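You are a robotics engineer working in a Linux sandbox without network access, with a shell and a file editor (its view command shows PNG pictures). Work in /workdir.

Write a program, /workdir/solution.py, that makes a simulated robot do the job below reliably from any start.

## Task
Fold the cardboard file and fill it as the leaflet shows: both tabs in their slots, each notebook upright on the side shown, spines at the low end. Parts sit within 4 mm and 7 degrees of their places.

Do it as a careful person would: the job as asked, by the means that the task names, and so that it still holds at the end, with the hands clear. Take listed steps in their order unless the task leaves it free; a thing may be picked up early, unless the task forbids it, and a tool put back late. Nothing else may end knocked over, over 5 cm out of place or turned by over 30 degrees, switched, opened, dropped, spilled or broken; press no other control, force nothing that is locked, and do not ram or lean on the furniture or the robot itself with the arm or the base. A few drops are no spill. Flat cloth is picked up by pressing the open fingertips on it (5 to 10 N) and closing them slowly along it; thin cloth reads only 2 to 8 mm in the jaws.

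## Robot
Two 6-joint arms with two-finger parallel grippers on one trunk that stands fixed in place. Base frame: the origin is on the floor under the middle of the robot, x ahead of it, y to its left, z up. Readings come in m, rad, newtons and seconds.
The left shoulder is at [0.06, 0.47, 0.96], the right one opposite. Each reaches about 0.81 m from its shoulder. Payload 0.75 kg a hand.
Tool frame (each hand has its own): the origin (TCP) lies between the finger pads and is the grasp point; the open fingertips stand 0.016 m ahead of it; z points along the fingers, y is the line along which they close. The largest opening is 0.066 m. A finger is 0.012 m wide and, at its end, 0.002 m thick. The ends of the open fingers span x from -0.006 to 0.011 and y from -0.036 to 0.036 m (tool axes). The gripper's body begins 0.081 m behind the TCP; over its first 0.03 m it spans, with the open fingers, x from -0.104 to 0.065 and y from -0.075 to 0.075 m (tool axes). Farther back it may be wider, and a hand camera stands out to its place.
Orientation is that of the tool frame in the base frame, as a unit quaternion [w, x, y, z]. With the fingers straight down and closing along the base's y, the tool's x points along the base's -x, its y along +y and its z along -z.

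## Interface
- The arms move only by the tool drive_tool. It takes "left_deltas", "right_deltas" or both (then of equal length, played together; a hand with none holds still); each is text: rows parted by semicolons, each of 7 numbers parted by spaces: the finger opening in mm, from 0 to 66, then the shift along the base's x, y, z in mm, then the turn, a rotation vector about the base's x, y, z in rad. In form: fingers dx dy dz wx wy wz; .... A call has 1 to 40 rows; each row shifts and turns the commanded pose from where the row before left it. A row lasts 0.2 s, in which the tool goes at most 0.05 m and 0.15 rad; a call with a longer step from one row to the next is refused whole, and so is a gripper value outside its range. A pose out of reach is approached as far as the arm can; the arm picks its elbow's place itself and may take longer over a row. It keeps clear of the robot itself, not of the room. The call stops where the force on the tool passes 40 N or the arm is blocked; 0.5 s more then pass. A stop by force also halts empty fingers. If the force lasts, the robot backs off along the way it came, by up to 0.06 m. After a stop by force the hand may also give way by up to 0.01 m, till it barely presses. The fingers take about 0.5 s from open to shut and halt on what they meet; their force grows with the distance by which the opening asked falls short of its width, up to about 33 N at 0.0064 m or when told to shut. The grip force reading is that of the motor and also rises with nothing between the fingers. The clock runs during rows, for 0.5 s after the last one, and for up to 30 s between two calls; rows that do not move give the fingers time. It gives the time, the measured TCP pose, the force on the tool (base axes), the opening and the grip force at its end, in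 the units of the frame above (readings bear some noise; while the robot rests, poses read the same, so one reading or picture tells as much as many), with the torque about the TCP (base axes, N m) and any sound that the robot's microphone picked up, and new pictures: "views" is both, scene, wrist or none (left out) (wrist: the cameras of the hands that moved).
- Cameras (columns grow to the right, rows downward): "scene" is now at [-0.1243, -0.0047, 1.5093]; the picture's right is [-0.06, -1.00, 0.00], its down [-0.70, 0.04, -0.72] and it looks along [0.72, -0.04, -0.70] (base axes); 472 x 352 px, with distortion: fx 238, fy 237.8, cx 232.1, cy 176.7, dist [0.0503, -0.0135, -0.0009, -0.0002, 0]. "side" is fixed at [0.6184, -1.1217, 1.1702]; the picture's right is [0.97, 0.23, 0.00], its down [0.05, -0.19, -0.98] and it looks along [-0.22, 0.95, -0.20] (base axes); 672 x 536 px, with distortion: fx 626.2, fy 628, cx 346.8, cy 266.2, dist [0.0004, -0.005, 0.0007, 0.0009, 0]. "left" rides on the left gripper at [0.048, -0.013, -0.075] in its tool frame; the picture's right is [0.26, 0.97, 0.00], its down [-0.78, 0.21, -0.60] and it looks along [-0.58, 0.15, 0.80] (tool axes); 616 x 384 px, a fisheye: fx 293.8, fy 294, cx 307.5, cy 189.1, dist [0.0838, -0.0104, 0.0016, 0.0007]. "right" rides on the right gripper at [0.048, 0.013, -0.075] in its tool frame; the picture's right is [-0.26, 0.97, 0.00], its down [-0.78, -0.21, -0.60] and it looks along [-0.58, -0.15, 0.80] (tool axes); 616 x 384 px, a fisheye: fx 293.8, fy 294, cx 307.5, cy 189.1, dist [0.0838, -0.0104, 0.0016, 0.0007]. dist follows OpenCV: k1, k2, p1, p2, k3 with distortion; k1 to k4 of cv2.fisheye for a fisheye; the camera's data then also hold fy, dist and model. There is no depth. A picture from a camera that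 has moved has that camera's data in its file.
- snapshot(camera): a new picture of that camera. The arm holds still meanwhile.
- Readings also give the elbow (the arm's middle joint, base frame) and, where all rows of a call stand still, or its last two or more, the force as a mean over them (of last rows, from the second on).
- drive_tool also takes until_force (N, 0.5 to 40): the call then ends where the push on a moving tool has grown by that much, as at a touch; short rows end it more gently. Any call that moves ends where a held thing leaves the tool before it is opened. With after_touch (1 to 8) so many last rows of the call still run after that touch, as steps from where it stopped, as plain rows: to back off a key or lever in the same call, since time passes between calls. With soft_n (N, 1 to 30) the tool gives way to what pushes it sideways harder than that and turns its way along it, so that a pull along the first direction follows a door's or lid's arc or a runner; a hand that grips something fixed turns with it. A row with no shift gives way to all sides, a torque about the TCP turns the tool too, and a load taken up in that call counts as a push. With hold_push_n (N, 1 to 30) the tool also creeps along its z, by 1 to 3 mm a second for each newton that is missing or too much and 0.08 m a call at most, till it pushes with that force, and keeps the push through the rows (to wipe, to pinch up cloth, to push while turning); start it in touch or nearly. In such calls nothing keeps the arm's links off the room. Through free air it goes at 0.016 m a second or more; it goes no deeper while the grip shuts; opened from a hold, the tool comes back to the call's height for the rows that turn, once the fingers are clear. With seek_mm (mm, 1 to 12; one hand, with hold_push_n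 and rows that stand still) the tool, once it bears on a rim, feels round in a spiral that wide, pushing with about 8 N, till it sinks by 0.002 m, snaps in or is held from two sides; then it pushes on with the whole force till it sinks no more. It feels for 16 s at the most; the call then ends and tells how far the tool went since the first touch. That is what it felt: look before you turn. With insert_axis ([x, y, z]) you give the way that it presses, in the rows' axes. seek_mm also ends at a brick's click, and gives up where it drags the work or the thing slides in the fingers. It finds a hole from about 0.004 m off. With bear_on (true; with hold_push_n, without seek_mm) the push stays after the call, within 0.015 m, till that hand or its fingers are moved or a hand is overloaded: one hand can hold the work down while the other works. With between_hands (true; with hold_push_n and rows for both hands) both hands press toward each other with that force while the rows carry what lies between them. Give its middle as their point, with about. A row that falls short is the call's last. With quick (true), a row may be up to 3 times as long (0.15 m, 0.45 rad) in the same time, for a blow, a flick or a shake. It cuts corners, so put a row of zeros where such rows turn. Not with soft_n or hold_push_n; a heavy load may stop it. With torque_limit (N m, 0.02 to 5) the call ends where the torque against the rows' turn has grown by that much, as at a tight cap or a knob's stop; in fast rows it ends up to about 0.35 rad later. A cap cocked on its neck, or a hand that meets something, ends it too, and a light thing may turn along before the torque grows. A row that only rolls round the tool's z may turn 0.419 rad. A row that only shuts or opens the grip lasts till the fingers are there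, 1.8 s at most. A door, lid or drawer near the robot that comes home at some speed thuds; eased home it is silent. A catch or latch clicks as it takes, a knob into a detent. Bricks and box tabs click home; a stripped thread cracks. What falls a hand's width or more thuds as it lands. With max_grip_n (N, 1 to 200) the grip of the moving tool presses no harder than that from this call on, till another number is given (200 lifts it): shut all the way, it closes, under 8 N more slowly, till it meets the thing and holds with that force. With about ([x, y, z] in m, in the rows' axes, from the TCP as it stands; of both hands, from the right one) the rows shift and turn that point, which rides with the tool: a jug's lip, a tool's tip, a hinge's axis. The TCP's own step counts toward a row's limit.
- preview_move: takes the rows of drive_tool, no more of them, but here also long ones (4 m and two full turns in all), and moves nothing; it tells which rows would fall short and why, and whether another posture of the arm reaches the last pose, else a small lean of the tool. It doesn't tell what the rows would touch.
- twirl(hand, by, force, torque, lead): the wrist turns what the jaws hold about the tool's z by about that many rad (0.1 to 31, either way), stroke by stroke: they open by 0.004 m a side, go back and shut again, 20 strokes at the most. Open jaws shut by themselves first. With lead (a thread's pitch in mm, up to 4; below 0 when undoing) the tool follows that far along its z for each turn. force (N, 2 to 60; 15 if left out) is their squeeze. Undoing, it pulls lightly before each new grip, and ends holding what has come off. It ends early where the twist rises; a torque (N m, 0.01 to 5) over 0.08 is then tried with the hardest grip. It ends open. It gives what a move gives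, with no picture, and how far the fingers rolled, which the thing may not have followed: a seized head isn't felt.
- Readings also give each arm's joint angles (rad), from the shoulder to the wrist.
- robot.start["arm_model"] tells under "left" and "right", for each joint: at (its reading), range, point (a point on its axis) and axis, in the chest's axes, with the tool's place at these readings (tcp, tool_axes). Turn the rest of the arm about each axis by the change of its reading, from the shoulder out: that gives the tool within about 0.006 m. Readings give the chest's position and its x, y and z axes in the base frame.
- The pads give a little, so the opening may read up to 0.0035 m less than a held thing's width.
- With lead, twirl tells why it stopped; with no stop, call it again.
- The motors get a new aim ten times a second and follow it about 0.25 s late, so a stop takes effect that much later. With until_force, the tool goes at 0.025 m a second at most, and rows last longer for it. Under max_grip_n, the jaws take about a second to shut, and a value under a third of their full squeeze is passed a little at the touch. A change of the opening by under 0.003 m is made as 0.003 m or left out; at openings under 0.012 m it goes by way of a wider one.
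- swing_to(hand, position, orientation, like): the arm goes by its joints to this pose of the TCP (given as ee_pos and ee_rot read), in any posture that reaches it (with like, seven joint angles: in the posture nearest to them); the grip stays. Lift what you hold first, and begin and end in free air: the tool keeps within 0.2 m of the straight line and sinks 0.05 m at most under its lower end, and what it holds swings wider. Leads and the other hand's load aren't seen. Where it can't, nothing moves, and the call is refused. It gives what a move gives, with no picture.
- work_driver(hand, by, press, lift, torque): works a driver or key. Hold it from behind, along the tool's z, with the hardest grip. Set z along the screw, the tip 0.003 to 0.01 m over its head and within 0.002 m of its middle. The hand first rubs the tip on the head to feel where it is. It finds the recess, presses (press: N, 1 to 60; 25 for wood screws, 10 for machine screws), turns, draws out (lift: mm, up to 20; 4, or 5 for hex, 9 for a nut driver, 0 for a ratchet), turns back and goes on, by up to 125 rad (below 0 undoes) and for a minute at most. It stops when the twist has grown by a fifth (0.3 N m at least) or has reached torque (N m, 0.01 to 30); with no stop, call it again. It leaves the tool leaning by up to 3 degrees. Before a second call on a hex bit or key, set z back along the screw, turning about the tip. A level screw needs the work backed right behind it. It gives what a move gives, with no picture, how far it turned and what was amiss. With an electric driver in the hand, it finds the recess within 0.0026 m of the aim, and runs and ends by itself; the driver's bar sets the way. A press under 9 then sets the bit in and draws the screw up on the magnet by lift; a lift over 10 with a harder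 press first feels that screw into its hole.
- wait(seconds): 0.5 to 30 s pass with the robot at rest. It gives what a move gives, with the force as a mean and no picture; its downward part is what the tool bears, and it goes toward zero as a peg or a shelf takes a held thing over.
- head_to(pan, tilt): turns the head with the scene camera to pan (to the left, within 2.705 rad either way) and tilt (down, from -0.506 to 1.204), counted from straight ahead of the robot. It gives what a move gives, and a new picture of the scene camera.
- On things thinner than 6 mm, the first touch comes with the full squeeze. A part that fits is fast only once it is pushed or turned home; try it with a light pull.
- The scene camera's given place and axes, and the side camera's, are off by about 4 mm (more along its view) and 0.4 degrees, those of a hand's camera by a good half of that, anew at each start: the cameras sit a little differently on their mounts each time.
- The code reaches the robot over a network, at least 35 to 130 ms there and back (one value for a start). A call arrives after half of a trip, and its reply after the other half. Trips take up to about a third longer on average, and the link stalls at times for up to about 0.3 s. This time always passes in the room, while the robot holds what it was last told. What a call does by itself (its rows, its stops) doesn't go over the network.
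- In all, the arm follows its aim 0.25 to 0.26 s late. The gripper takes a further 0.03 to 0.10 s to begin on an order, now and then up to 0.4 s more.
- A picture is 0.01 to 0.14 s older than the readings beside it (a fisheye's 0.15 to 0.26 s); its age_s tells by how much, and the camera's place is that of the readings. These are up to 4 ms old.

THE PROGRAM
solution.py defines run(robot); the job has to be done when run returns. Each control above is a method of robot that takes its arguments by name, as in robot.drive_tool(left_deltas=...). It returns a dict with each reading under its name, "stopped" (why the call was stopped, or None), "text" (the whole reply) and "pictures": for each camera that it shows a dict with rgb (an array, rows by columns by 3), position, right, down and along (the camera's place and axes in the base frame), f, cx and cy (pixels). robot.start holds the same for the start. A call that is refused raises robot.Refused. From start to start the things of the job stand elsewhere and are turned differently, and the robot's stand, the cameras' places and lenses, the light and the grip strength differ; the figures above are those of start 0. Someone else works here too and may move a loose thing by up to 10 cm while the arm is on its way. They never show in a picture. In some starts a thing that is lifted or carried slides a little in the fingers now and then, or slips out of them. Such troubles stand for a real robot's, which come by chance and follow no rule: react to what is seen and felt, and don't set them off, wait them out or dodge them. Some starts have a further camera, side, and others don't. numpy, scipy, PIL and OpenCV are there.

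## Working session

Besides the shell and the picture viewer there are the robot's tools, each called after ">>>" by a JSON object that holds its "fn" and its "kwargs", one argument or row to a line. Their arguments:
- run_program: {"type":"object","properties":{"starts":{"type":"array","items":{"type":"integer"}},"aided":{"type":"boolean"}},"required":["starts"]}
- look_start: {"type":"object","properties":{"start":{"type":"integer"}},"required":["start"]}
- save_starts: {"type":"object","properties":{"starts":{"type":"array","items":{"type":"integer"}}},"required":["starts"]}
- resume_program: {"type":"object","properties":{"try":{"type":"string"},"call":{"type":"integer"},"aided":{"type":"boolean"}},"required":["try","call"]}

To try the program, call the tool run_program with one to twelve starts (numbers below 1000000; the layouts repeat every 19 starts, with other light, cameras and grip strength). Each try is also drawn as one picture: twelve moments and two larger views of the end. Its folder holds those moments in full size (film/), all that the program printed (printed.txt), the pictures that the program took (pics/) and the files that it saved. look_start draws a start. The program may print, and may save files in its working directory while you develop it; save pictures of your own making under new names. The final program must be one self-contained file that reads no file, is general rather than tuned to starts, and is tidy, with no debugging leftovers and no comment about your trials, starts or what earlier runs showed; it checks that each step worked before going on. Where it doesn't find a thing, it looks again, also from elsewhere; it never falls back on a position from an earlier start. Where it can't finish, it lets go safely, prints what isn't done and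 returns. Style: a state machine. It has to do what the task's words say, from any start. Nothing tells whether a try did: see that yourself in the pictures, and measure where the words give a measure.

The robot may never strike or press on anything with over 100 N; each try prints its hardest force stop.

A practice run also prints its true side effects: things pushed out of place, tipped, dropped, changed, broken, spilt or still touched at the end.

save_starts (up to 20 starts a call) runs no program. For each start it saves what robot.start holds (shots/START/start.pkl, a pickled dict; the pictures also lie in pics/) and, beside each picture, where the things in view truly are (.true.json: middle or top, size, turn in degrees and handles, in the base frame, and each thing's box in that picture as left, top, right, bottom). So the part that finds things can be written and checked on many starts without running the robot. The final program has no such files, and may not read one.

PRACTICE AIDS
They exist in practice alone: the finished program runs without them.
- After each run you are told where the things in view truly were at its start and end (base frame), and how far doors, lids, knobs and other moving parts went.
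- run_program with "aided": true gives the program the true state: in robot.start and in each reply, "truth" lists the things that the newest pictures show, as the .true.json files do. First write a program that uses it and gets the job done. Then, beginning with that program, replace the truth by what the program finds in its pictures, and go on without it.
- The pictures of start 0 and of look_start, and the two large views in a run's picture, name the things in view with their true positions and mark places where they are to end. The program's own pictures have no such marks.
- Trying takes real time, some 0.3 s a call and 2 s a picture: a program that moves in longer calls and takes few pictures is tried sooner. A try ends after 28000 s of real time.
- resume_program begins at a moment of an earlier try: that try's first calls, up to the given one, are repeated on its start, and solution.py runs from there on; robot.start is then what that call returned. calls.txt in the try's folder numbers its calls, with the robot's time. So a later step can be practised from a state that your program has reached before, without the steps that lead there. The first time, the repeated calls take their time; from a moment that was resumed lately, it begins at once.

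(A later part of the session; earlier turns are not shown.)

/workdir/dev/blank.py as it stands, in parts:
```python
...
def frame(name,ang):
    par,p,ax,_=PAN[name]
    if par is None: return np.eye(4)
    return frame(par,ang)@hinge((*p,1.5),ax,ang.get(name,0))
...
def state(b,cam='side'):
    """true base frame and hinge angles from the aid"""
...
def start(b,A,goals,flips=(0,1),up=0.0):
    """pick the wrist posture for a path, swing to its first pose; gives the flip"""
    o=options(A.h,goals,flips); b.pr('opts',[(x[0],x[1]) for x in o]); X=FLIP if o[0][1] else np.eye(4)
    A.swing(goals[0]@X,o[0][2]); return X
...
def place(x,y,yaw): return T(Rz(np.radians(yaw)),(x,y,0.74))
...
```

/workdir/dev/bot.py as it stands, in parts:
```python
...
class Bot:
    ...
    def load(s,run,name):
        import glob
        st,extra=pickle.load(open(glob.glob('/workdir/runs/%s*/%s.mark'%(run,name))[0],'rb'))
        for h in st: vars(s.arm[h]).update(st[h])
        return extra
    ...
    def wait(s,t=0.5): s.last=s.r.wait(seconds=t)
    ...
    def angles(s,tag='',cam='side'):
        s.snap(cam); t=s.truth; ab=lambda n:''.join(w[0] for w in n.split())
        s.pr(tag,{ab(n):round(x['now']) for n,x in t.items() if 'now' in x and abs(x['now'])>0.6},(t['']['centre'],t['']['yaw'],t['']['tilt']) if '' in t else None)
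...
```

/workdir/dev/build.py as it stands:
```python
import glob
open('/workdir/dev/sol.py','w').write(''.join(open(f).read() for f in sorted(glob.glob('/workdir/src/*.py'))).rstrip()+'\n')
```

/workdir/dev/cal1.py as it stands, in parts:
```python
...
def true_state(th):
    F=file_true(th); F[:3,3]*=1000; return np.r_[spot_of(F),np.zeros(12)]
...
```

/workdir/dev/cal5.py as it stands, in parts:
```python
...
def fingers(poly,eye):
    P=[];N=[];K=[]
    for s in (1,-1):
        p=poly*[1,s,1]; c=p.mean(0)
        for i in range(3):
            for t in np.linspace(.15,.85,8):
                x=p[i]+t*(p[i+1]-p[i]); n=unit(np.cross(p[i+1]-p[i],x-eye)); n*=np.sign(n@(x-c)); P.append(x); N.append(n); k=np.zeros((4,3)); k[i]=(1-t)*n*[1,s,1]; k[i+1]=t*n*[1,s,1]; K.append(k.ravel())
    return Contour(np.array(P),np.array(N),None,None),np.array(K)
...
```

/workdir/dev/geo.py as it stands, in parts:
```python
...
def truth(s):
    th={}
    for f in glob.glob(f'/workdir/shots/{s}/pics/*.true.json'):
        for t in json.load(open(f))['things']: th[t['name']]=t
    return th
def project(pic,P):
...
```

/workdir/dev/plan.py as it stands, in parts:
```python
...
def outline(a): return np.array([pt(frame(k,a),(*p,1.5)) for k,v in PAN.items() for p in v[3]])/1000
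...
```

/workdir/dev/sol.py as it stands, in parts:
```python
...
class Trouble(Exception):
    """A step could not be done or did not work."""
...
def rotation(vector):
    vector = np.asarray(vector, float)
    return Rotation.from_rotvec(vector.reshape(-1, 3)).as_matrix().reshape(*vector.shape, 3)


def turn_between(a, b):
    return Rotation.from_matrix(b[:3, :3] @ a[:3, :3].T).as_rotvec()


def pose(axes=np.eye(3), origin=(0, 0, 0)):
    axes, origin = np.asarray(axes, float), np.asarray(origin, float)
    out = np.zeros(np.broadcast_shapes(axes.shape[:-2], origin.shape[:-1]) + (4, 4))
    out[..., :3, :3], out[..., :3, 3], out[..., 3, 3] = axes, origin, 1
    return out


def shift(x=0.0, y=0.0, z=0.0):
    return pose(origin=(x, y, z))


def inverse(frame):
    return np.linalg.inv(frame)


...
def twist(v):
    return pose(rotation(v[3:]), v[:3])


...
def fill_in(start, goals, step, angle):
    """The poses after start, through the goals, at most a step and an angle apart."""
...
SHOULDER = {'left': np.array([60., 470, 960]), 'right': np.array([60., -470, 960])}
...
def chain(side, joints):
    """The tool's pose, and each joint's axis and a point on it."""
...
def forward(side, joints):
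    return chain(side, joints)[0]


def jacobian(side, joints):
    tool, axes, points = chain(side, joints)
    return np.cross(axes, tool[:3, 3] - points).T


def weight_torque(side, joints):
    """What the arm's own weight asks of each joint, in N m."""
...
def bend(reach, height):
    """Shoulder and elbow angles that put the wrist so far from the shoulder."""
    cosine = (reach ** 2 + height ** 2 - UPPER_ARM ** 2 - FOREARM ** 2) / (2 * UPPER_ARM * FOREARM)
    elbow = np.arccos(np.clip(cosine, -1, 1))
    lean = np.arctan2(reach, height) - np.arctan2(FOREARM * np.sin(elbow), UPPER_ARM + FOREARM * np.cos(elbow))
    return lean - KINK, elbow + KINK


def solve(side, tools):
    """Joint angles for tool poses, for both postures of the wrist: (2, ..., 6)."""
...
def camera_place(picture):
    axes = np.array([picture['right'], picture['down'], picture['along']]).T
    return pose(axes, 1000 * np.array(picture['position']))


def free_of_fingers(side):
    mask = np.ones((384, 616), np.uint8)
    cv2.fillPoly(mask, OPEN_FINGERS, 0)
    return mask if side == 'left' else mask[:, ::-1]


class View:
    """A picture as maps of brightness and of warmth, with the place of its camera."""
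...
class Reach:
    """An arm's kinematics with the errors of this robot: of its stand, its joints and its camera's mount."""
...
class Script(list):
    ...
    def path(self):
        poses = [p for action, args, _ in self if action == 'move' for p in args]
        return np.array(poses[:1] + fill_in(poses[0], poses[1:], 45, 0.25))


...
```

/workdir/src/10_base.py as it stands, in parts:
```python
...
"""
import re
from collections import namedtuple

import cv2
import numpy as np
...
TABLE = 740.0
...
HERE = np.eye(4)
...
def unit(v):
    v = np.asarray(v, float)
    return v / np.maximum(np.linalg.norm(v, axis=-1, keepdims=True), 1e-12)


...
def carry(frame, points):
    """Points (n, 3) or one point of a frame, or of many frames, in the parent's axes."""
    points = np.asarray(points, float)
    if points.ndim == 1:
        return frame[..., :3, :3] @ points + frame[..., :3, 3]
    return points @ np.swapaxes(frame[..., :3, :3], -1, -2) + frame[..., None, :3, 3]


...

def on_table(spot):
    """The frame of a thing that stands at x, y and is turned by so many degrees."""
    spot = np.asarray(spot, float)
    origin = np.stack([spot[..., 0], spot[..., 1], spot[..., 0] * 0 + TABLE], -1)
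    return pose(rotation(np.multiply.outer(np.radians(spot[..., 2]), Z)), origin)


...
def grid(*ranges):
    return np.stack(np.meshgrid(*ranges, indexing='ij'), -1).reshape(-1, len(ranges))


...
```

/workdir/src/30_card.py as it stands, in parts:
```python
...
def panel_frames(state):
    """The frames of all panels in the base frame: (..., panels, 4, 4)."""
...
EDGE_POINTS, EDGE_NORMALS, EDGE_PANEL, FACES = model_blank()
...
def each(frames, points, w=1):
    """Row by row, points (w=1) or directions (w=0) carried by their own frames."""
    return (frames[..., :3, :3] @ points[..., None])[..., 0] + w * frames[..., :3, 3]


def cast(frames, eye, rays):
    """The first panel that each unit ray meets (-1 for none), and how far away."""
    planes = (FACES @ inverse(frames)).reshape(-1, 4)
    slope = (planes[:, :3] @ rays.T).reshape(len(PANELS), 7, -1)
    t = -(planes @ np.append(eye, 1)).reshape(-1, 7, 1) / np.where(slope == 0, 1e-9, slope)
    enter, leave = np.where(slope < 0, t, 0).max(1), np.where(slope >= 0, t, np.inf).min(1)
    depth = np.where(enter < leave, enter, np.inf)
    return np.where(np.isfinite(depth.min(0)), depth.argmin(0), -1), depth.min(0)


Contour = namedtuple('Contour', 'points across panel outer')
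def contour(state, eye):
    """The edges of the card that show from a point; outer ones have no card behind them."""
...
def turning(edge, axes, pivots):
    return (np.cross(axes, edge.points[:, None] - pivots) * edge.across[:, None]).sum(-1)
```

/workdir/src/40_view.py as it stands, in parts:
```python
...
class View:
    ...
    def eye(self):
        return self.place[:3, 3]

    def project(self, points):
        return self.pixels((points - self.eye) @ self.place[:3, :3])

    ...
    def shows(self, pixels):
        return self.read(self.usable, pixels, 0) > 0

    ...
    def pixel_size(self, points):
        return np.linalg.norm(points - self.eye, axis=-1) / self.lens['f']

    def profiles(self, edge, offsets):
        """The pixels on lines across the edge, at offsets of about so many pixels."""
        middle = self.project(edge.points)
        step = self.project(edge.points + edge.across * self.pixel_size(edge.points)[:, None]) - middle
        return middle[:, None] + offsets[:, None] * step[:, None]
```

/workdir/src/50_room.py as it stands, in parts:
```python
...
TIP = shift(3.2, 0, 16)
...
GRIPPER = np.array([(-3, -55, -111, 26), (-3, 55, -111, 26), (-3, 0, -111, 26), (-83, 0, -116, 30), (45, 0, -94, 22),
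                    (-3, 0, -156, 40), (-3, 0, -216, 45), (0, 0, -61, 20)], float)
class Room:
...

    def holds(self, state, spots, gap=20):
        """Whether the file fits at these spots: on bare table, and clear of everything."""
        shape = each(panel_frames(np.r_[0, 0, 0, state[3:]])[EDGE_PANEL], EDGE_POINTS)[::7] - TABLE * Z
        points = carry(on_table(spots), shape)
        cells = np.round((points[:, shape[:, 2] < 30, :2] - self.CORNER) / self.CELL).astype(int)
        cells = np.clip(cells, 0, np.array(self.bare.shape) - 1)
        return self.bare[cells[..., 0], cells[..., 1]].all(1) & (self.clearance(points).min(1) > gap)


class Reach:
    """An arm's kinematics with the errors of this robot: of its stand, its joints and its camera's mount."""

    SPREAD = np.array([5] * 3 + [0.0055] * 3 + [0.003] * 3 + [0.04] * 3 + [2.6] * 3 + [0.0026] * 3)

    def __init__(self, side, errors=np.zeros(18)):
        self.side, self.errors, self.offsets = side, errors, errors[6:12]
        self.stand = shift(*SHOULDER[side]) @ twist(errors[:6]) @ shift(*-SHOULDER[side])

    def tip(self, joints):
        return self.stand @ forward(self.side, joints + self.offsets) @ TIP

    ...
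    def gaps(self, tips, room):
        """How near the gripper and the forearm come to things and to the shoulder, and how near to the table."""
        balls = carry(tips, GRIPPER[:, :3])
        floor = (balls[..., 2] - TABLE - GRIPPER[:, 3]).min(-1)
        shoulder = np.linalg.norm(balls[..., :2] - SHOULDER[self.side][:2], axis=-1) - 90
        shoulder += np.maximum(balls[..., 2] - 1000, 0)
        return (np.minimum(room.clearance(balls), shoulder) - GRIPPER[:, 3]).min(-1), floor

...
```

View /workdir/dev/a.png

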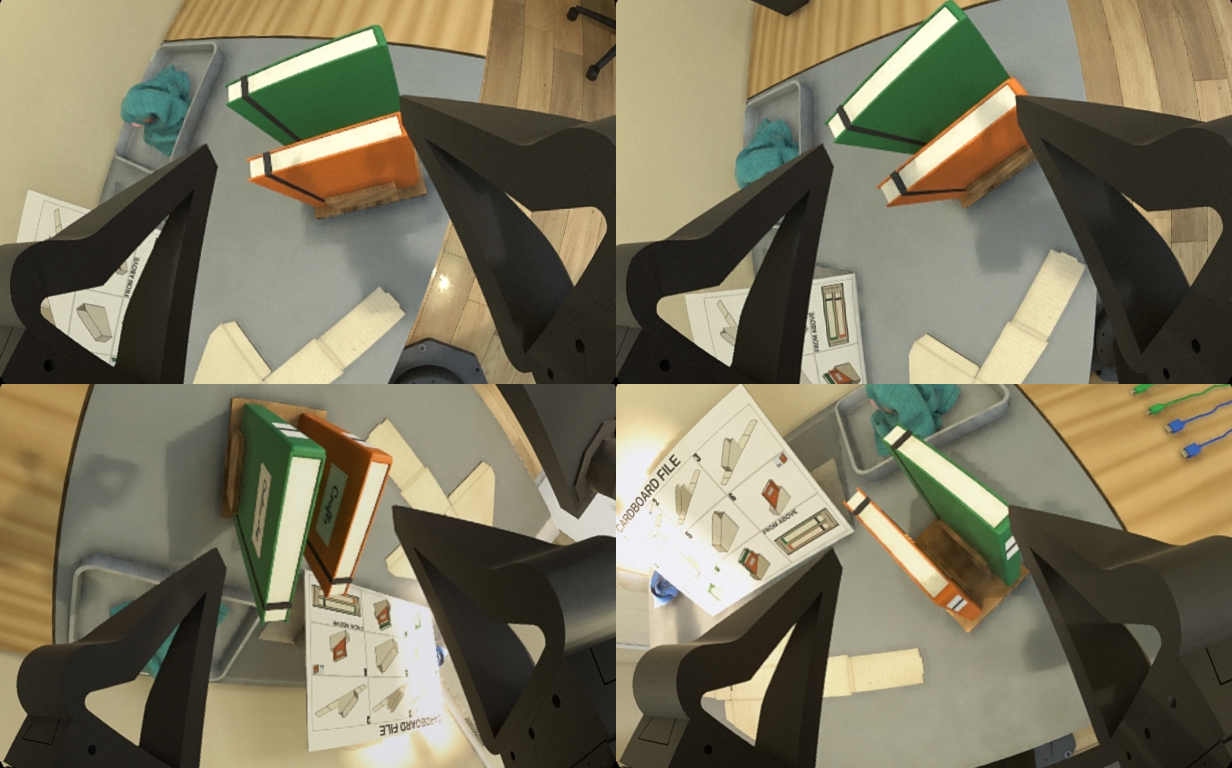

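```bash
cd /workdir; cat dev/leaf.py; ls runs/00[2-4]*/pics | head -40; python3 - <<'E'
import cv2,numpy as np,pickle,sys
sys.path.insert(0,'dev')
from geo import *
ims=[]
for s in range(19):
    d=pickle.load(open(f'/workdir/shots/{s}/start.pkl','rb'))
    if 'side' in d['pictures'] and len(ims)<4:
        p=d['pictures']['side']; o=np.array(truth(s)['orange notebook']['centre'])*.5+.5*np.array(truth(s)['green notebook']['centre']); u,v=project(p,o-[0,0,.02]).astype(int)
        im=cv2.copyMakeBorder(p['rgb'],100,100,100,100,0)[v:v+200,u+20:u+180]; ims.append(cv2.resize(im,None,fx=2,fy=2,interpolation=cv2.INTER_CUBIC))
cv2.imwrite('/workdir/dev/a.png',np.hstack(ims)[...,::-1])
E
```

```text
import sys; sys.path.insert(0,'/workdir/dev')
from geo import *
from lib import *
for s in range(19):
    th=truth(s); print(s,th.get('file leaflet',{}).get('centre'),th.get('file leaflet',{}).get('yaw'),th.get('file leaflet',{}).get('size'),[k for k in th if not k.startswith('cardboard')], th.get('notebook rack',{}).get('centre'),th.get('notebook rack',{}).get('yaw'))
runs/002_start3/pics:
000_left.json
000_left.png
000_right.json
000_right.png
000_scene.json
000_scene.png
000_side.json
000_side.png
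002_left.json
002_left.png
004_left.json
004_left.png
006_left.json
006_left.png
010_left.json
010_left.png
012_left.json
012_left.png
014_left.json
014_left.png

runs/003_start5/pics:
000_left.json
000_left.png
000_right.json
000_right.png
000_scene.json
000_scene.png
000_side.json
000_side.png
006_scene.json
006_scene.png
008_left.json
008_left.png
010_left.json
010_left.png
013_left.json
013_left.png
024_left.json
```

View /workdir/dev/a.png

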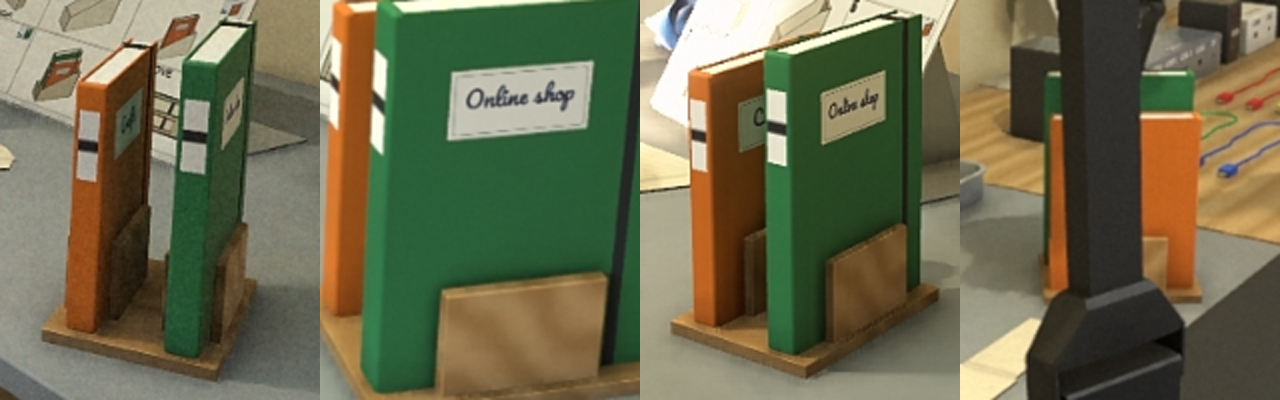

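```bash
cd /workdir; cat > src/55_arm.py <<'E'

# ------------------------------------------------------------------ an arm

WIDE, FULL = 66, 200
# The joints are soft and stick. What each falls short of its aim, in rad:
SAG = np.array([0, 2.9, 2, 10, 8, 0]) * 1e-3        # per N m of the arm's weight
GIVE = np.array([2.3, 2.9, 2, 10, 8, 0]) * 1e-3     # per N m of a push
STICK = np.array([3, 8, 9.5, 5, 6.5, 4.5]) * 1e-3   # against the way it turns
BIND = np.array([0, 1.2, 0, 0, 0, 0]) * 1e-3        # the same, per N m


def raised(side, joints, height=1200):
    """The same posture with the wrist high above everything."""
    wrist = chain(side, joints)[2][3] - SHOULDER[side]
    high = joints.copy()
    high[1:3] = bend(np.clip(np.hypot(*wrist[:2]), 250, 450), max(height - SHOULDER[side][2], min(wrist[2], 370)))
    pitch = joints[4] + np.cos(joints[3]) * (joints - high)[1:3].sum()
    high[4] = np.clip(pitch, LOWEST[4] + 0.15, HIGHEST[4] - 0.15)
    return high


class Arm:
    """Takes the fingertips to poses in the base frame, aiming ahead by what the joints fall short."""

    def __init__(self, robot, side):
        self.robot, self.side, self.reach, self.reply = robot, side, Reach(side), robot.start
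        self.mount = inverse(self.read_pose()) @ camera_place(robot.start['pictures'][side])
        self.opening, self.push = WIDE, np.zeros(3)
        self.settle()

    def read(self, name):
        return self.reply[f'{self.side}_{name}']

    def read_pose(self):
        return pose(Rotation.from_quat(np.roll(self.read('ee_rot'), -1)).as_matrix(), 1000 * np.array(self.read('ee_pos')))

    @property
    def joints(self):
        q = np.delete(self.read('joint angles'), 2)
        slopes, miss = jacobian(self.side, q), (self.read_pose() - forward(self.side, q))[:3, 3]
        return q + np.linalg.solve(slopes.T @ slopes + 2e4 * np.eye(6), slopes.T @ miss)

    @property
    def tip(self):
        return self.reach.tip(self.joints)

    @property
    def width(self):
        return 1000 * self.read('opening')

    def camera(self, joints, errors=None):
        reach = self.reach if errors is None else Reach(self.side, errors)
        return reach.tip(joints) @ inverse(TIP) @ self.mount @ twist(reach.errors[12:])

    def settle(self):
        self.goal, self.way = self.joints, np.zeros(6)
        self.aim = forward(self.side, self.lead())

    def lead(self):
        weight = weight_torque(self.side, self.goal)
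        push = jacobian(self.side, self.goal).T @ self.push / 1000
        pushed = 0.6 * np.clip(push / 3, -1, 1)
        way = pushed + (1 - abs(pushed)) * self.way
        return self.goal - SAG * weight + GIVE * push + way * (STICK + BIND * abs(weight + push))

    def row(self, tip, opening):
        both = self.reach.joints(tip)
        joints = both[abs(both - self.goal).sum(1).argmin()]
        self.way = np.clip(self.way + (joints - self.goal) / 0.0015, -1, 1)
        self.goal, self.opening = joints, min(opening, WIDE)
        led = forward(self.side, self.lead())
        way, turn = led[:3, 3] - self.aim[:3, 3], turn_between(self.aim, led)
        part = 1 / max(1, np.linalg.norm(way) / 49, np.linalg.norm(turn) / 0.148)
        self.aim = pose(rotation(part * turn) @ self.aim[:3, :3], self.aim[:3, 3] + part * way)
        return '%.1f %.3f %.3f %.3f %.6f %.6f %.6f' % (self.opening, *part * way, *part * turn)

    def drive(self, rows, **options):
        self.reply = self.robot.drive_tool(**{f'{self.side}_deltas': '; '.join(rows)}, **options)
        if self.reply['stopped']:
            self.settle()
        return not self.reply['stopped']

    def move(self, *tips, opening=None, step=20, angle=0.1, **options):
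        """Go through these poses; false if something is in the way."""
        plan, start = [], self.reach.tip(self.goal)
        for tip, width in zip(tips, np.broadcast_to(self.opening if opening is None else opening, len(tips))):
            plan += [(between, width) for between in fill_in(start, [tip], step, angle)]
            start = tip
        while plan:
            if self.drive([self.row(*part) for part in plan[:40]], **options):
                plan = plan[40:]
            elif 'left the tool' in self.reply['text']:
                row = re.search(r'stopped in row (\d+)', self.reply['text'])
                plan = plan[int(row[1]) if row else 40:]
            else:
                return False
        return True

    def grip(self, opening, force=None):
        self.opening = min(opening, WIDE)
        self.drive([f'{self.opening:.1f} 0 0 0 0 0 0'], **({'max_grip_n': force} if force else {}))

    def press(self, newtons):
        """Lean on what is under the fingertips."""
        tip, before = self.reach.tip(self.goal), self.way
        torque = jacobian(self.side, self.goal).T @ (-newtons * Z) / 1000
        after = np.where(abs(GIVE * torque) > 0.001, np.sign(torque), before)
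        rows = []
        for t in (0.25, 0.5, 0.75, 1):
            self.push, self.way = -t * newtons * Z, before + t * (after - before)
            rows.append(self.row(tip, self.opening))
        self.drive(rows)

    def loosen(self):
        self.push = np.zeros(3)
        self.move(shift(z=5) @ self.reach.tip(self.goal), opening=self.width + 8)

    def pause(self, seconds):
        self.reply = self.robot.wait(seconds=seconds)

    def swing(self, joints, halvings=3):
        start = self.joints
        self.goal, self.way = joints, np.clip((joints - start) / 0.01, -1, 1)
        led = np.clip(self.lead(), LOWEST, HIGHEST)
        self.aim = forward(self.side, led)
        try:
            self.reply = self.robot.swing_to(
                hand=self.side, position=(self.aim[:3, 3] / 1000).tolist(), like=np.insert(led, 2, 0).tolist(),
                orientation=np.roll(Rotation.from_matrix(self.aim[:3, :3]).as_quat(), 1).tolist())
        except self.robot.Refused as refusal:
            self.settle()
            if not halvings:
                raise Trouble(f'the {self.side} arm may not swing there: {refusal}') from refusal
            self.swing((start + joints) / 2, halvings - 1)
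            self.swing(joints, halvings - 1)
        if self.reply['stopped']:
            self.settle()
            raise Trouble(f'the {self.side} arm was stopped on its way')

    def travel(self, joints, height=1200):
        """Go up, over and down to these joint angles."""
        for stop in (raised(self.side, self.goal, height), raised(self.side, joints, height)):
            if min(abs(stop - self.goal).max(), abs(stop - joints).max()) > 0.08:
                self.swing(stop)
        self.swing(joints)

    def park(self):
        lean, elbow = bend(300, 340)
        self.travel(np.array([0, lean, elbow, 0, np.pi - 0.4 - lean - elbow, 0]), 1300)

    def look(self):
        """A picture of the hand's camera; the fingers must be wide open."""
        self.pause(0.5)
        picture = self.robot.snapshot(camera=self.side)['pictures'][self.side]
        return View(picture, self.camera(self.joints), free_of_fingers(self.side))
E
sed -i '/^FULL = 200$/,+1d' src/60_moves.py; sed -n 1,8p src/60_moves.py
python3 - <<'E'
import pickle
d=pickle.load(open('/workdir/shots/5/start.pkl','rb')); print(d.keys()); print({k:(v if k!='rgb' else v.shape) for k,v in d['pictures']['left'].items()})
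E
grep -h "TEXT" runs/06[0-7]*/out.txt | cut -c1-260 | sort | uniq -c | sort -rn | head -8
```

```text
# ------------------------------------------------------------ folding moves
# A move is a script of fingertip poses in the file's frame: z along the fingers, y as they close.


class Script(list):
    def go(self, *poses, opening=None, step=20, angle=0.1):
        self.append(('move', poses, dict(opening=opening, step=step, angle=angle)))
dict_keys(['stopped', 'text', 'time_s', 'left_ee_pos', 'left_ee_rot', 'left_ft_force', 'left_moment', 'left_opening', 'left_grasp_force', 'left_joint angles', 'left_elbow', 'right_ee_pos', 'right_ee_rot', 'right_ft_force', 'right_moment', 'right_opening', 'right_grasp_force', 'right_joint angles', 'right_elbow', 'chest position', 'chest axes', 'head pan, tilt', 'pictures', 'arm_model'])
{'position': array([0.3011, 0.0479, 1.0634]), 'right': array([-0.2547,  0.9669,  0.014 ]), 'down': array([0.7822, 0.1974, 0.5909]), 'along': array([ 0.5686,  0.1615, -0.8066]), 'f': 293.8, 'cx': 307.5, 'cy': 189.1, 'fy': 294.0, 'dist': array([ 0.0838, -0.0104,  0.0016,  0.0007]), 'model': 'fisheye', 'age_s': 0.228, 'rgb': (384, 616, 3)}
      3   TEXT ['stopped in row 1 (left hand): the held thing left the tool; the commanded pose is now the measured one']
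      1   TEXT ['stopped in row 3 (left hand): the held thing left the tool; the commanded pose is now the measured one']
      1   TEXT ['stopped in row 3 (left hand): the force on the tool passed its limit at 40 N (the readings are from after the stop); the commanded pose is now the measured one']
      1   TEXT ['heard: click']
      1   TEXT ['heard: click', 'stopped in row 1 (left hand): the held thing left the tool; the commanded pose is now the measured one']
```

```bash
cd /workdir; python3 - <<'E'
import re
p='src/10_base.py'; s=open(p).read()
s=s.replace('import re\nfrom collections import namedtuple\n','import re\nfrom collections import Counter, namedtuple\nfrom copy import copy\n')
s=s.replace('''def on_table(spot):''','''def untwist(frame):
    return np.r_[frame[:3, 3], turn_between(HERE, frame)]


def on_table(spot):''')
open(p,'w').write(s)
p='src/40_view.py'; s=open(p).read()
s=s.replace('''    def project(self, points):''','''    def moved_to(self, place):
        other = copy(self)
        other.place = place
        return other

    def project(self, points):''')
s=s.rstrip()+'''

    def contrast(self, image, edge, frames, width):
        """For each frame that may carry an outline, how much higher the image is inside it than outside."""
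        inside, outside = (self.project(carry(frames, edge.points + k * width * edge.across)) for k in (-1, 1))
        drop = np.clip(self.read(image, inside) - self.read(image, outside), -0.3, 0.3)
        return (drop * self.shows(inside) * self.shows(outside)).sum(-1)

    def find_edges(self, image, edge, reach):
        """How many pixels farther out the image has each edge point, and which of them it has."""
        offsets = np.arange(-reach - 1, reach + 1.01, 0.25)
        pixels = self.profiles(edge, offsets)
        line = self.read(image, pixels)
        drop = line[:, :-8] - line[:, 8:]
        drop = np.where(edge.outer[:, None], drop, abs(drop))
        best = drop.argmax(1)
        found = self.shows(pixels).all(1) & (drop.max(1) > 0.06) & (best > 0) & (best < drop.shape[1] - 1)
        return offsets[4:-4][best], found

    def camera_slopes(self, edge):
        """How many pixels each edge point seems to move for a twist of the camera."""
        axes = self.place[:3, :3]
        return -np.hstack([edge.across @ axes, turning(edge, axes.T, self.eye)]) / self.pixel_size(edge.points)[:, None]


def robust_step(slopes, misses, spread, scale, away=0):
    """The change that best explains the misses, of figures that are so far away from what was expected."""
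    step = np.zeros(len(spread))
    for _ in range(6):
        weighted = slopes.T / (1 + ((misses - slopes @ step) / scale) ** 2)
        step = np.linalg.solve(weighted @ slopes + np.diag(spread ** -2.0), weighted @ misses - away / spread ** 2)
    return step
'''
open(p,'w').write(s)
p='src/55_arm.py'; s=open(p).read()
s=s.replace('''        self.mount = inverse(self.read_pose()) @ camera_place(robot.start['pictures'][side])
''','''        picture = robot.start['pictures'][side]
        self.mount = inverse(self.read_pose()) @ camera_place(picture)
        self.lens = View(picture, self.mount, free_of_fingers(side))
''')
s=s.replace("return View(picture, self.camera(self.joints), free_of_fingers(self.side))","return View(picture, self.camera(self.joints), self.lens.usable)")
open(p,'w').write(s)
p='src/50_room.py'; s=open(p).read()
s=s.replace("SPREAD = np.array([5] * 3 + [0.0055] * 3 +","SPREAD = np.array([10, 10, 5, 0.0055, 0.0055, 0.02] +")
s=s.replace('''    def holds(self, state, spots, gap=20):
        """Whether the file fits at these spots: on bare table, and clear of everything."""
        shape = each(panel_frames(np.r_[0, 0, 0, state[3:]])[EDGE_PANEL], EDGE_POINTS)[::7] - TABLE * Z
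        points = carry(on_table(spots), shape)
''','''    def holds(self, shape, spots, gap=14):
        """Whether the points of a shape fit at these spots: on bare table, and clear of everything."""
        points = carry(on_table(spots), shape)
''')
open(p,'w').write(s)
p='src/30_card.py'; s=open(p).read()
s=s.replace('''def cast(frames, eye, rays):''','''def shape_of(state):
    """Points all over the file, in its own frame."""
    return each(panel_frames(np.r_[0, 0, 0, state[3:]])[EDGE_PANEL], EDGE_POINTS)[::7] - TABLE * Z


def cast(frames, eye, rays):''')
open(p,'w').write(s)
E
cat > src/57_cal.py <<'E'

# ------------------------------------------- choosing views, and calibration

# The outline of an open finger as the hand's camera sees it, in the tool frame.
FINGER = np.array([(11.32, 45.51, -4), (8.36, 33.11, 16), (-1.85, 33.03, 16), (-10.19, 35.26, -8)])


def viewpoints(arm, room, things, distances, chance, count):
    """Joint angles from which the hand's camera looks down on some points, the hand well clear of them."""
    n = 6000
    axes = (rotation(chance.uniform(-0.9, 0.9, (n, 3)) * (1, 1, 0)) @ rotation(np.pi * Y)
            @ rotation(chance.uniform(-np.pi, np.pi, (n, 1)) * Z))
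    rays = axes @ arm.mount[:3, :3] @ unit((0, -0.2, 1))
    tips = pose(axes, things.mean(0) - rays * chance.uniform(*distances, (n, 1)) - axes @ arm.mount[:3, 3]) @ TIP
    tips = tips[(rays[:, 2] < -0.72) & (arm.reach.gaps(tips, room)[1] > 90)]
    balls = carry(tips, np.vstack([GRIPPER[:, :3], np.zeros(3)]))
    tips = tips[np.linalg.norm(balls[:, :, None] - things, axis=-1).min((1, 2)) > 90]
    margins = arm.reach.margins(tips[:, None], room)[0]
    joints = arm.reach.joints(tips)[margins.argmax(0), np.arange(len(tips))]
    joints = joints[margins.max(0) > 0.3][:count]
    if not len(joints):
        raise Trouble(f'the {arm.side} hand finds no place to look from')
    return joints


def most_telling(candidates, slopes, count):
    """The few candidates whose measurements together tell most; slopes are per usual error of each figure."""
    told = np.array([each_one.T @ each_one for each_one in map(slopes, candidates)])
    known, chosen = np.eye(told.shape[-1]), []
    for _ in range(min(count, len(candidates))):
        gain = np.linalg.slogdet(known + told)[1]
        gain[chosen] = -np.inf
        chosen.append(gain.argmax())
        known = known + told[chosen[-1]]
    return sorted(candidates[chosen], key=lambda joints: joints[3] + joints[5])


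def finger_outline(eye):
    points, across = [], []
    for corners in (FINGER, FINGER * (1, -1, 1)):
        for a, b in zip(corners, corners[1:]):
            out = unit(np.cross(b - a, a - eye))
            points.extend(a + np.linspace(0.15, 0.85, 8)[:, None] * (b - a))
            across.extend([out * np.sign(out @ (a - corners.mean(0)))] * 8)
    return Contour(np.array(points), np.array(across), None, np.ones(len(points), bool))


def place_camera(view, image, outline, guesses, width, spread):
    """Correct a view's place by a known outline. Gives that measurement's weights, or None if it failed."""
    edge = outline(view.eye)
    sparse = Contour(edge.points[::3], edge.across[::3], None, None) if len(edge.points) > 100 else edge
    view.place = inverse(guesses[view.contrast(gaussian_filter(image, 1.3), sparse, guesses, width).argmax()]) @ view.place
    for reach in (10, 6, 4, 3, 3):
        edge = outline(view.eye)
        misses, found = view.find_edges(image, edge, reach)
        slopes = view.camera_slopes(edge)[found]
        view.place = view.place @ twist(robust_step(slopes, misses[found], spread, max(0.5, reach / 6)))
    good = abs(misses[found]) < 1
    if good.sum() < max(20, 0.6 * view.shows(view.project(edge.points)).sum()):
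        return None
    doubt = np.linalg.inv(slopes[good].T @ slopes[good] / 3 + 1e-9 * np.eye(6)) + np.diag([0.3] * 3 + [0.001] * 3) ** 2
    return np.linalg.cholesky(np.linalg.inv(doubt)).T


def error_slopes(place_with, errors):
    """How a camera twists for the usual amount of each of the arm's errors."""
    back_here = inverse(place_with(errors))
    return 100 * np.array([untwist(back_here @ place_with(errors + step)) for step in np.diag(Reach.SPREAD / 100)]).T


def fit_errors(sights):
    """The arm's errors from sights (place as a function of them, place seen, weights), and each sight's misfit."""
    usual = np.zeros(len(Reach.SPREAD))
    for _ in range(4):
        errors = usual * Reach.SPREAD
        slopes = np.vstack([weights @ error_slopes(place_with, errors) for place_with, _, weights in sights])
        misses = np.array([weights @ untwist(inverse(place_with(errors)) @ seen) for place_with, seen, weights in sights])
        usual += np.linalg.solve(slopes.T @ slopes + np.eye(len(usual)), slopes.T @ misses.ravel() - usual)
    return usual * Reach.SPREAD, np.linalg.norm(misses, axis=1)


def calibrate(arm, room, state, chance, count, distances):
    """Find an arm's errors by looking at the flat blank from many sides, and at its own fingers."""
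    def slopes(joints):
        view = arm.lens.moved_to(arm.camera(joints))
        edge = contour(state, view.eye)
        shown = view.shows(view.project(edge.points))
        per_error = error_slopes(partial(arm.camera, joints), arm.reach.errors)
        return view.camera_slopes(edge)[shown] @ per_error * max(0, shown.mean() - 0.35)

    steps, middle = grid(np.arange(-45, 46, 5), np.arange(-45, 46, 5), np.arange(-7.5, 8, 1.5)), on_table(state[:3])
    guesses = on_table(state[:3] + steps) @ inverse(middle)
    candidates = viewpoints(arm, room, carry(middle, shape_of(state)), distances, chance, 150)
    sights, lights = [], []
    for joints in most_telling(candidates, slopes, count):
        arm.travel(joints)
        view = arm.look()
        lights.append(view.light)
        weights = place_camera(view, view.light + 1.5 * view.warmth, partial(contour, state), guesses, 5,
                               np.array([10] * 3 + [0.03] * 3))
        if weights is not None:
            sights.append((partial(arm.camera, arm.joints), view.place, weights))
    own = View(arm.lens.lens, arm.mount)
    weights = place_camera(own, -np.mean(lights, 0), finger_outline, pose(origin=grid(*[np.arange(-8, 9)] * 3)), 1,
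                           np.array([3] * 3 + [0.001] * 3))
    if weights is not None:
        sights.append((lambda errors: arm.mount @ twist(errors[12:]), own.place, weights))
    while len(sights) >= max(5, count - 2):
        errors, misfits = fit_errors(sights)
        if misfits.max() < 5:
            arm.reach = Reach(arm.side, errors)
            return
        del sights[misfits.argmax()]
    raise Trouble(f'the views of the {arm.side} hand do not agree')
E
sed -i 's/^from copy import copy$/from copy import copy\nfrom functools import partial/' src/10_base.py
python3 dev/build.py; cat > dev/cal6.py <<'E'
from cal1 import *
import glob
class R: pass
for f in sorted(glob.glob('runs/068*/survey.pkl')):
    D=pickle.load(open(f,'rb'))
    if len(D['views'])<10: continue
    st=true_state(D['truth']); r=R(); r.start=D['start']
    for h in SHOULDER:
        t=time.time(); arm=Arm(r,h); sights=[]; lights=[]
        steps, middle = grid(np.arange(-45, 46, 5), np.arange(-45, 46, 5), np.arange(-7.5, 8, 1.5)), on_table(st[:3]); guesses = on_table(st[:3] + steps) @ inverse(middle)
        for tag,hh,q,d,p,op in D['views']:
            if tag!='cal' or hh!=h: continue
            view=View(p,arm.camera(q),arm.lens.usable); lights.append(view.light)
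            w=place_camera(view, view.light + 1.5 * view.warmth, partial(contour, st), guesses, 5,np.array([10] * 3 + [0.03] * 3))
            if w is not None: sights.append((partial(arm.camera,q),view.place,w))
        e0,m0=fit_errors(sights)
        own = View(arm.lens.lens, arm.mount)
        w = place_camera(own, -np.mean(lights, 0), finger_outline, pose(origin=grid(*[np.arange(-8, 9)] * 3)), 1,np.array([3] * 3 + [0.001] * 3))
        if w is not None: sights.append((lambda errors: arm.mount @ twist(errors[12:]), own.place, w))
        e,m=fit_errors(sights); print(f[5:16],h,m.round(1),e0[12:15],e[12:15],untwist(inverse(arm.mount)@own.place)[:3],e[:3],round(time.time()-t,1))
E
python3 dev/cal6.py
```

```text
068_start0/ left [2.3 1.7 2.1 1.4 2.4 1.4 2.6 2.2 2.7 2.3 2.5] [ 0.49  2.83 -0.61] [0.56 2.6  1.08] [0.92 2.28 2.18] [-5.85  1.38 -0.51] 2.8
068_start0/ right [1.  0.7 0.9 1.6 1.9 0.9 1.5] [1.71 3.21 2.85] [1.78 2.43 4.69] [1.97 2.22 5.36] [-8.88 -2.35 -4.43] 1.8
068_start15 left [1.2 1.5 1.  1.8 1.4 1.8 1.3 0.7 1.8 3.  0.8] [-0.42 -0.17 -6.07] [-0.64 -0.31 -5.51] [-0.48 -0.35 -5.19] [-3.51  0.98 -1.41] 2.6
068_start15 right [1.4 0.9 1.4 1.4 1.6 1.6 0.4] [-0.11 -1.89 -1.17] [-0.37 -1.97 -0.18] [-0.19 -1.71 -0.02] [ 2.8  -5.88 -3.23] 1.6
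068_start16 left [1.4 1.4 1.9 1.3 1.6 1.7 2.4 1.6 1.6 2.8 0.9] [ 1.01 -0.43 -1.28] [ 1.06 -0.32 -0.92] [ 1.3  -0.09 -0.63] [13.68 -2.09 -1.17] 2.5
068_start16 right [1.  1.7 1.7 1.1 0.8 1.6 0.5] [ 0.85 -0.23  1.49] [ 0.6  -0.73  1.52] [ 0.48 -0.67  1.54] [ 2.86 -3.7  -4.8 ] 1.5
068_start2/ left [1.2 1.9 1.8 1.3 2.3 1.4 2.1 1.5 1.9 1.7 2.6] [ 2.24  2.13 -5.34] [ 2.17  1.81 -4.66] [ 2.29  1.91 -3.32] [-5.95 -0.45 -2.31] 2.6
068_start2/ right [1.3 1.5 1.  1.5 2.1 1.2 0.6] [ 0.25 -3.46 -5.04] [ 0.18 -3.05 -4.85] [ 0.2  -3.38 -4.78] [-2.49 -1.41 -1.59] 1.5
```

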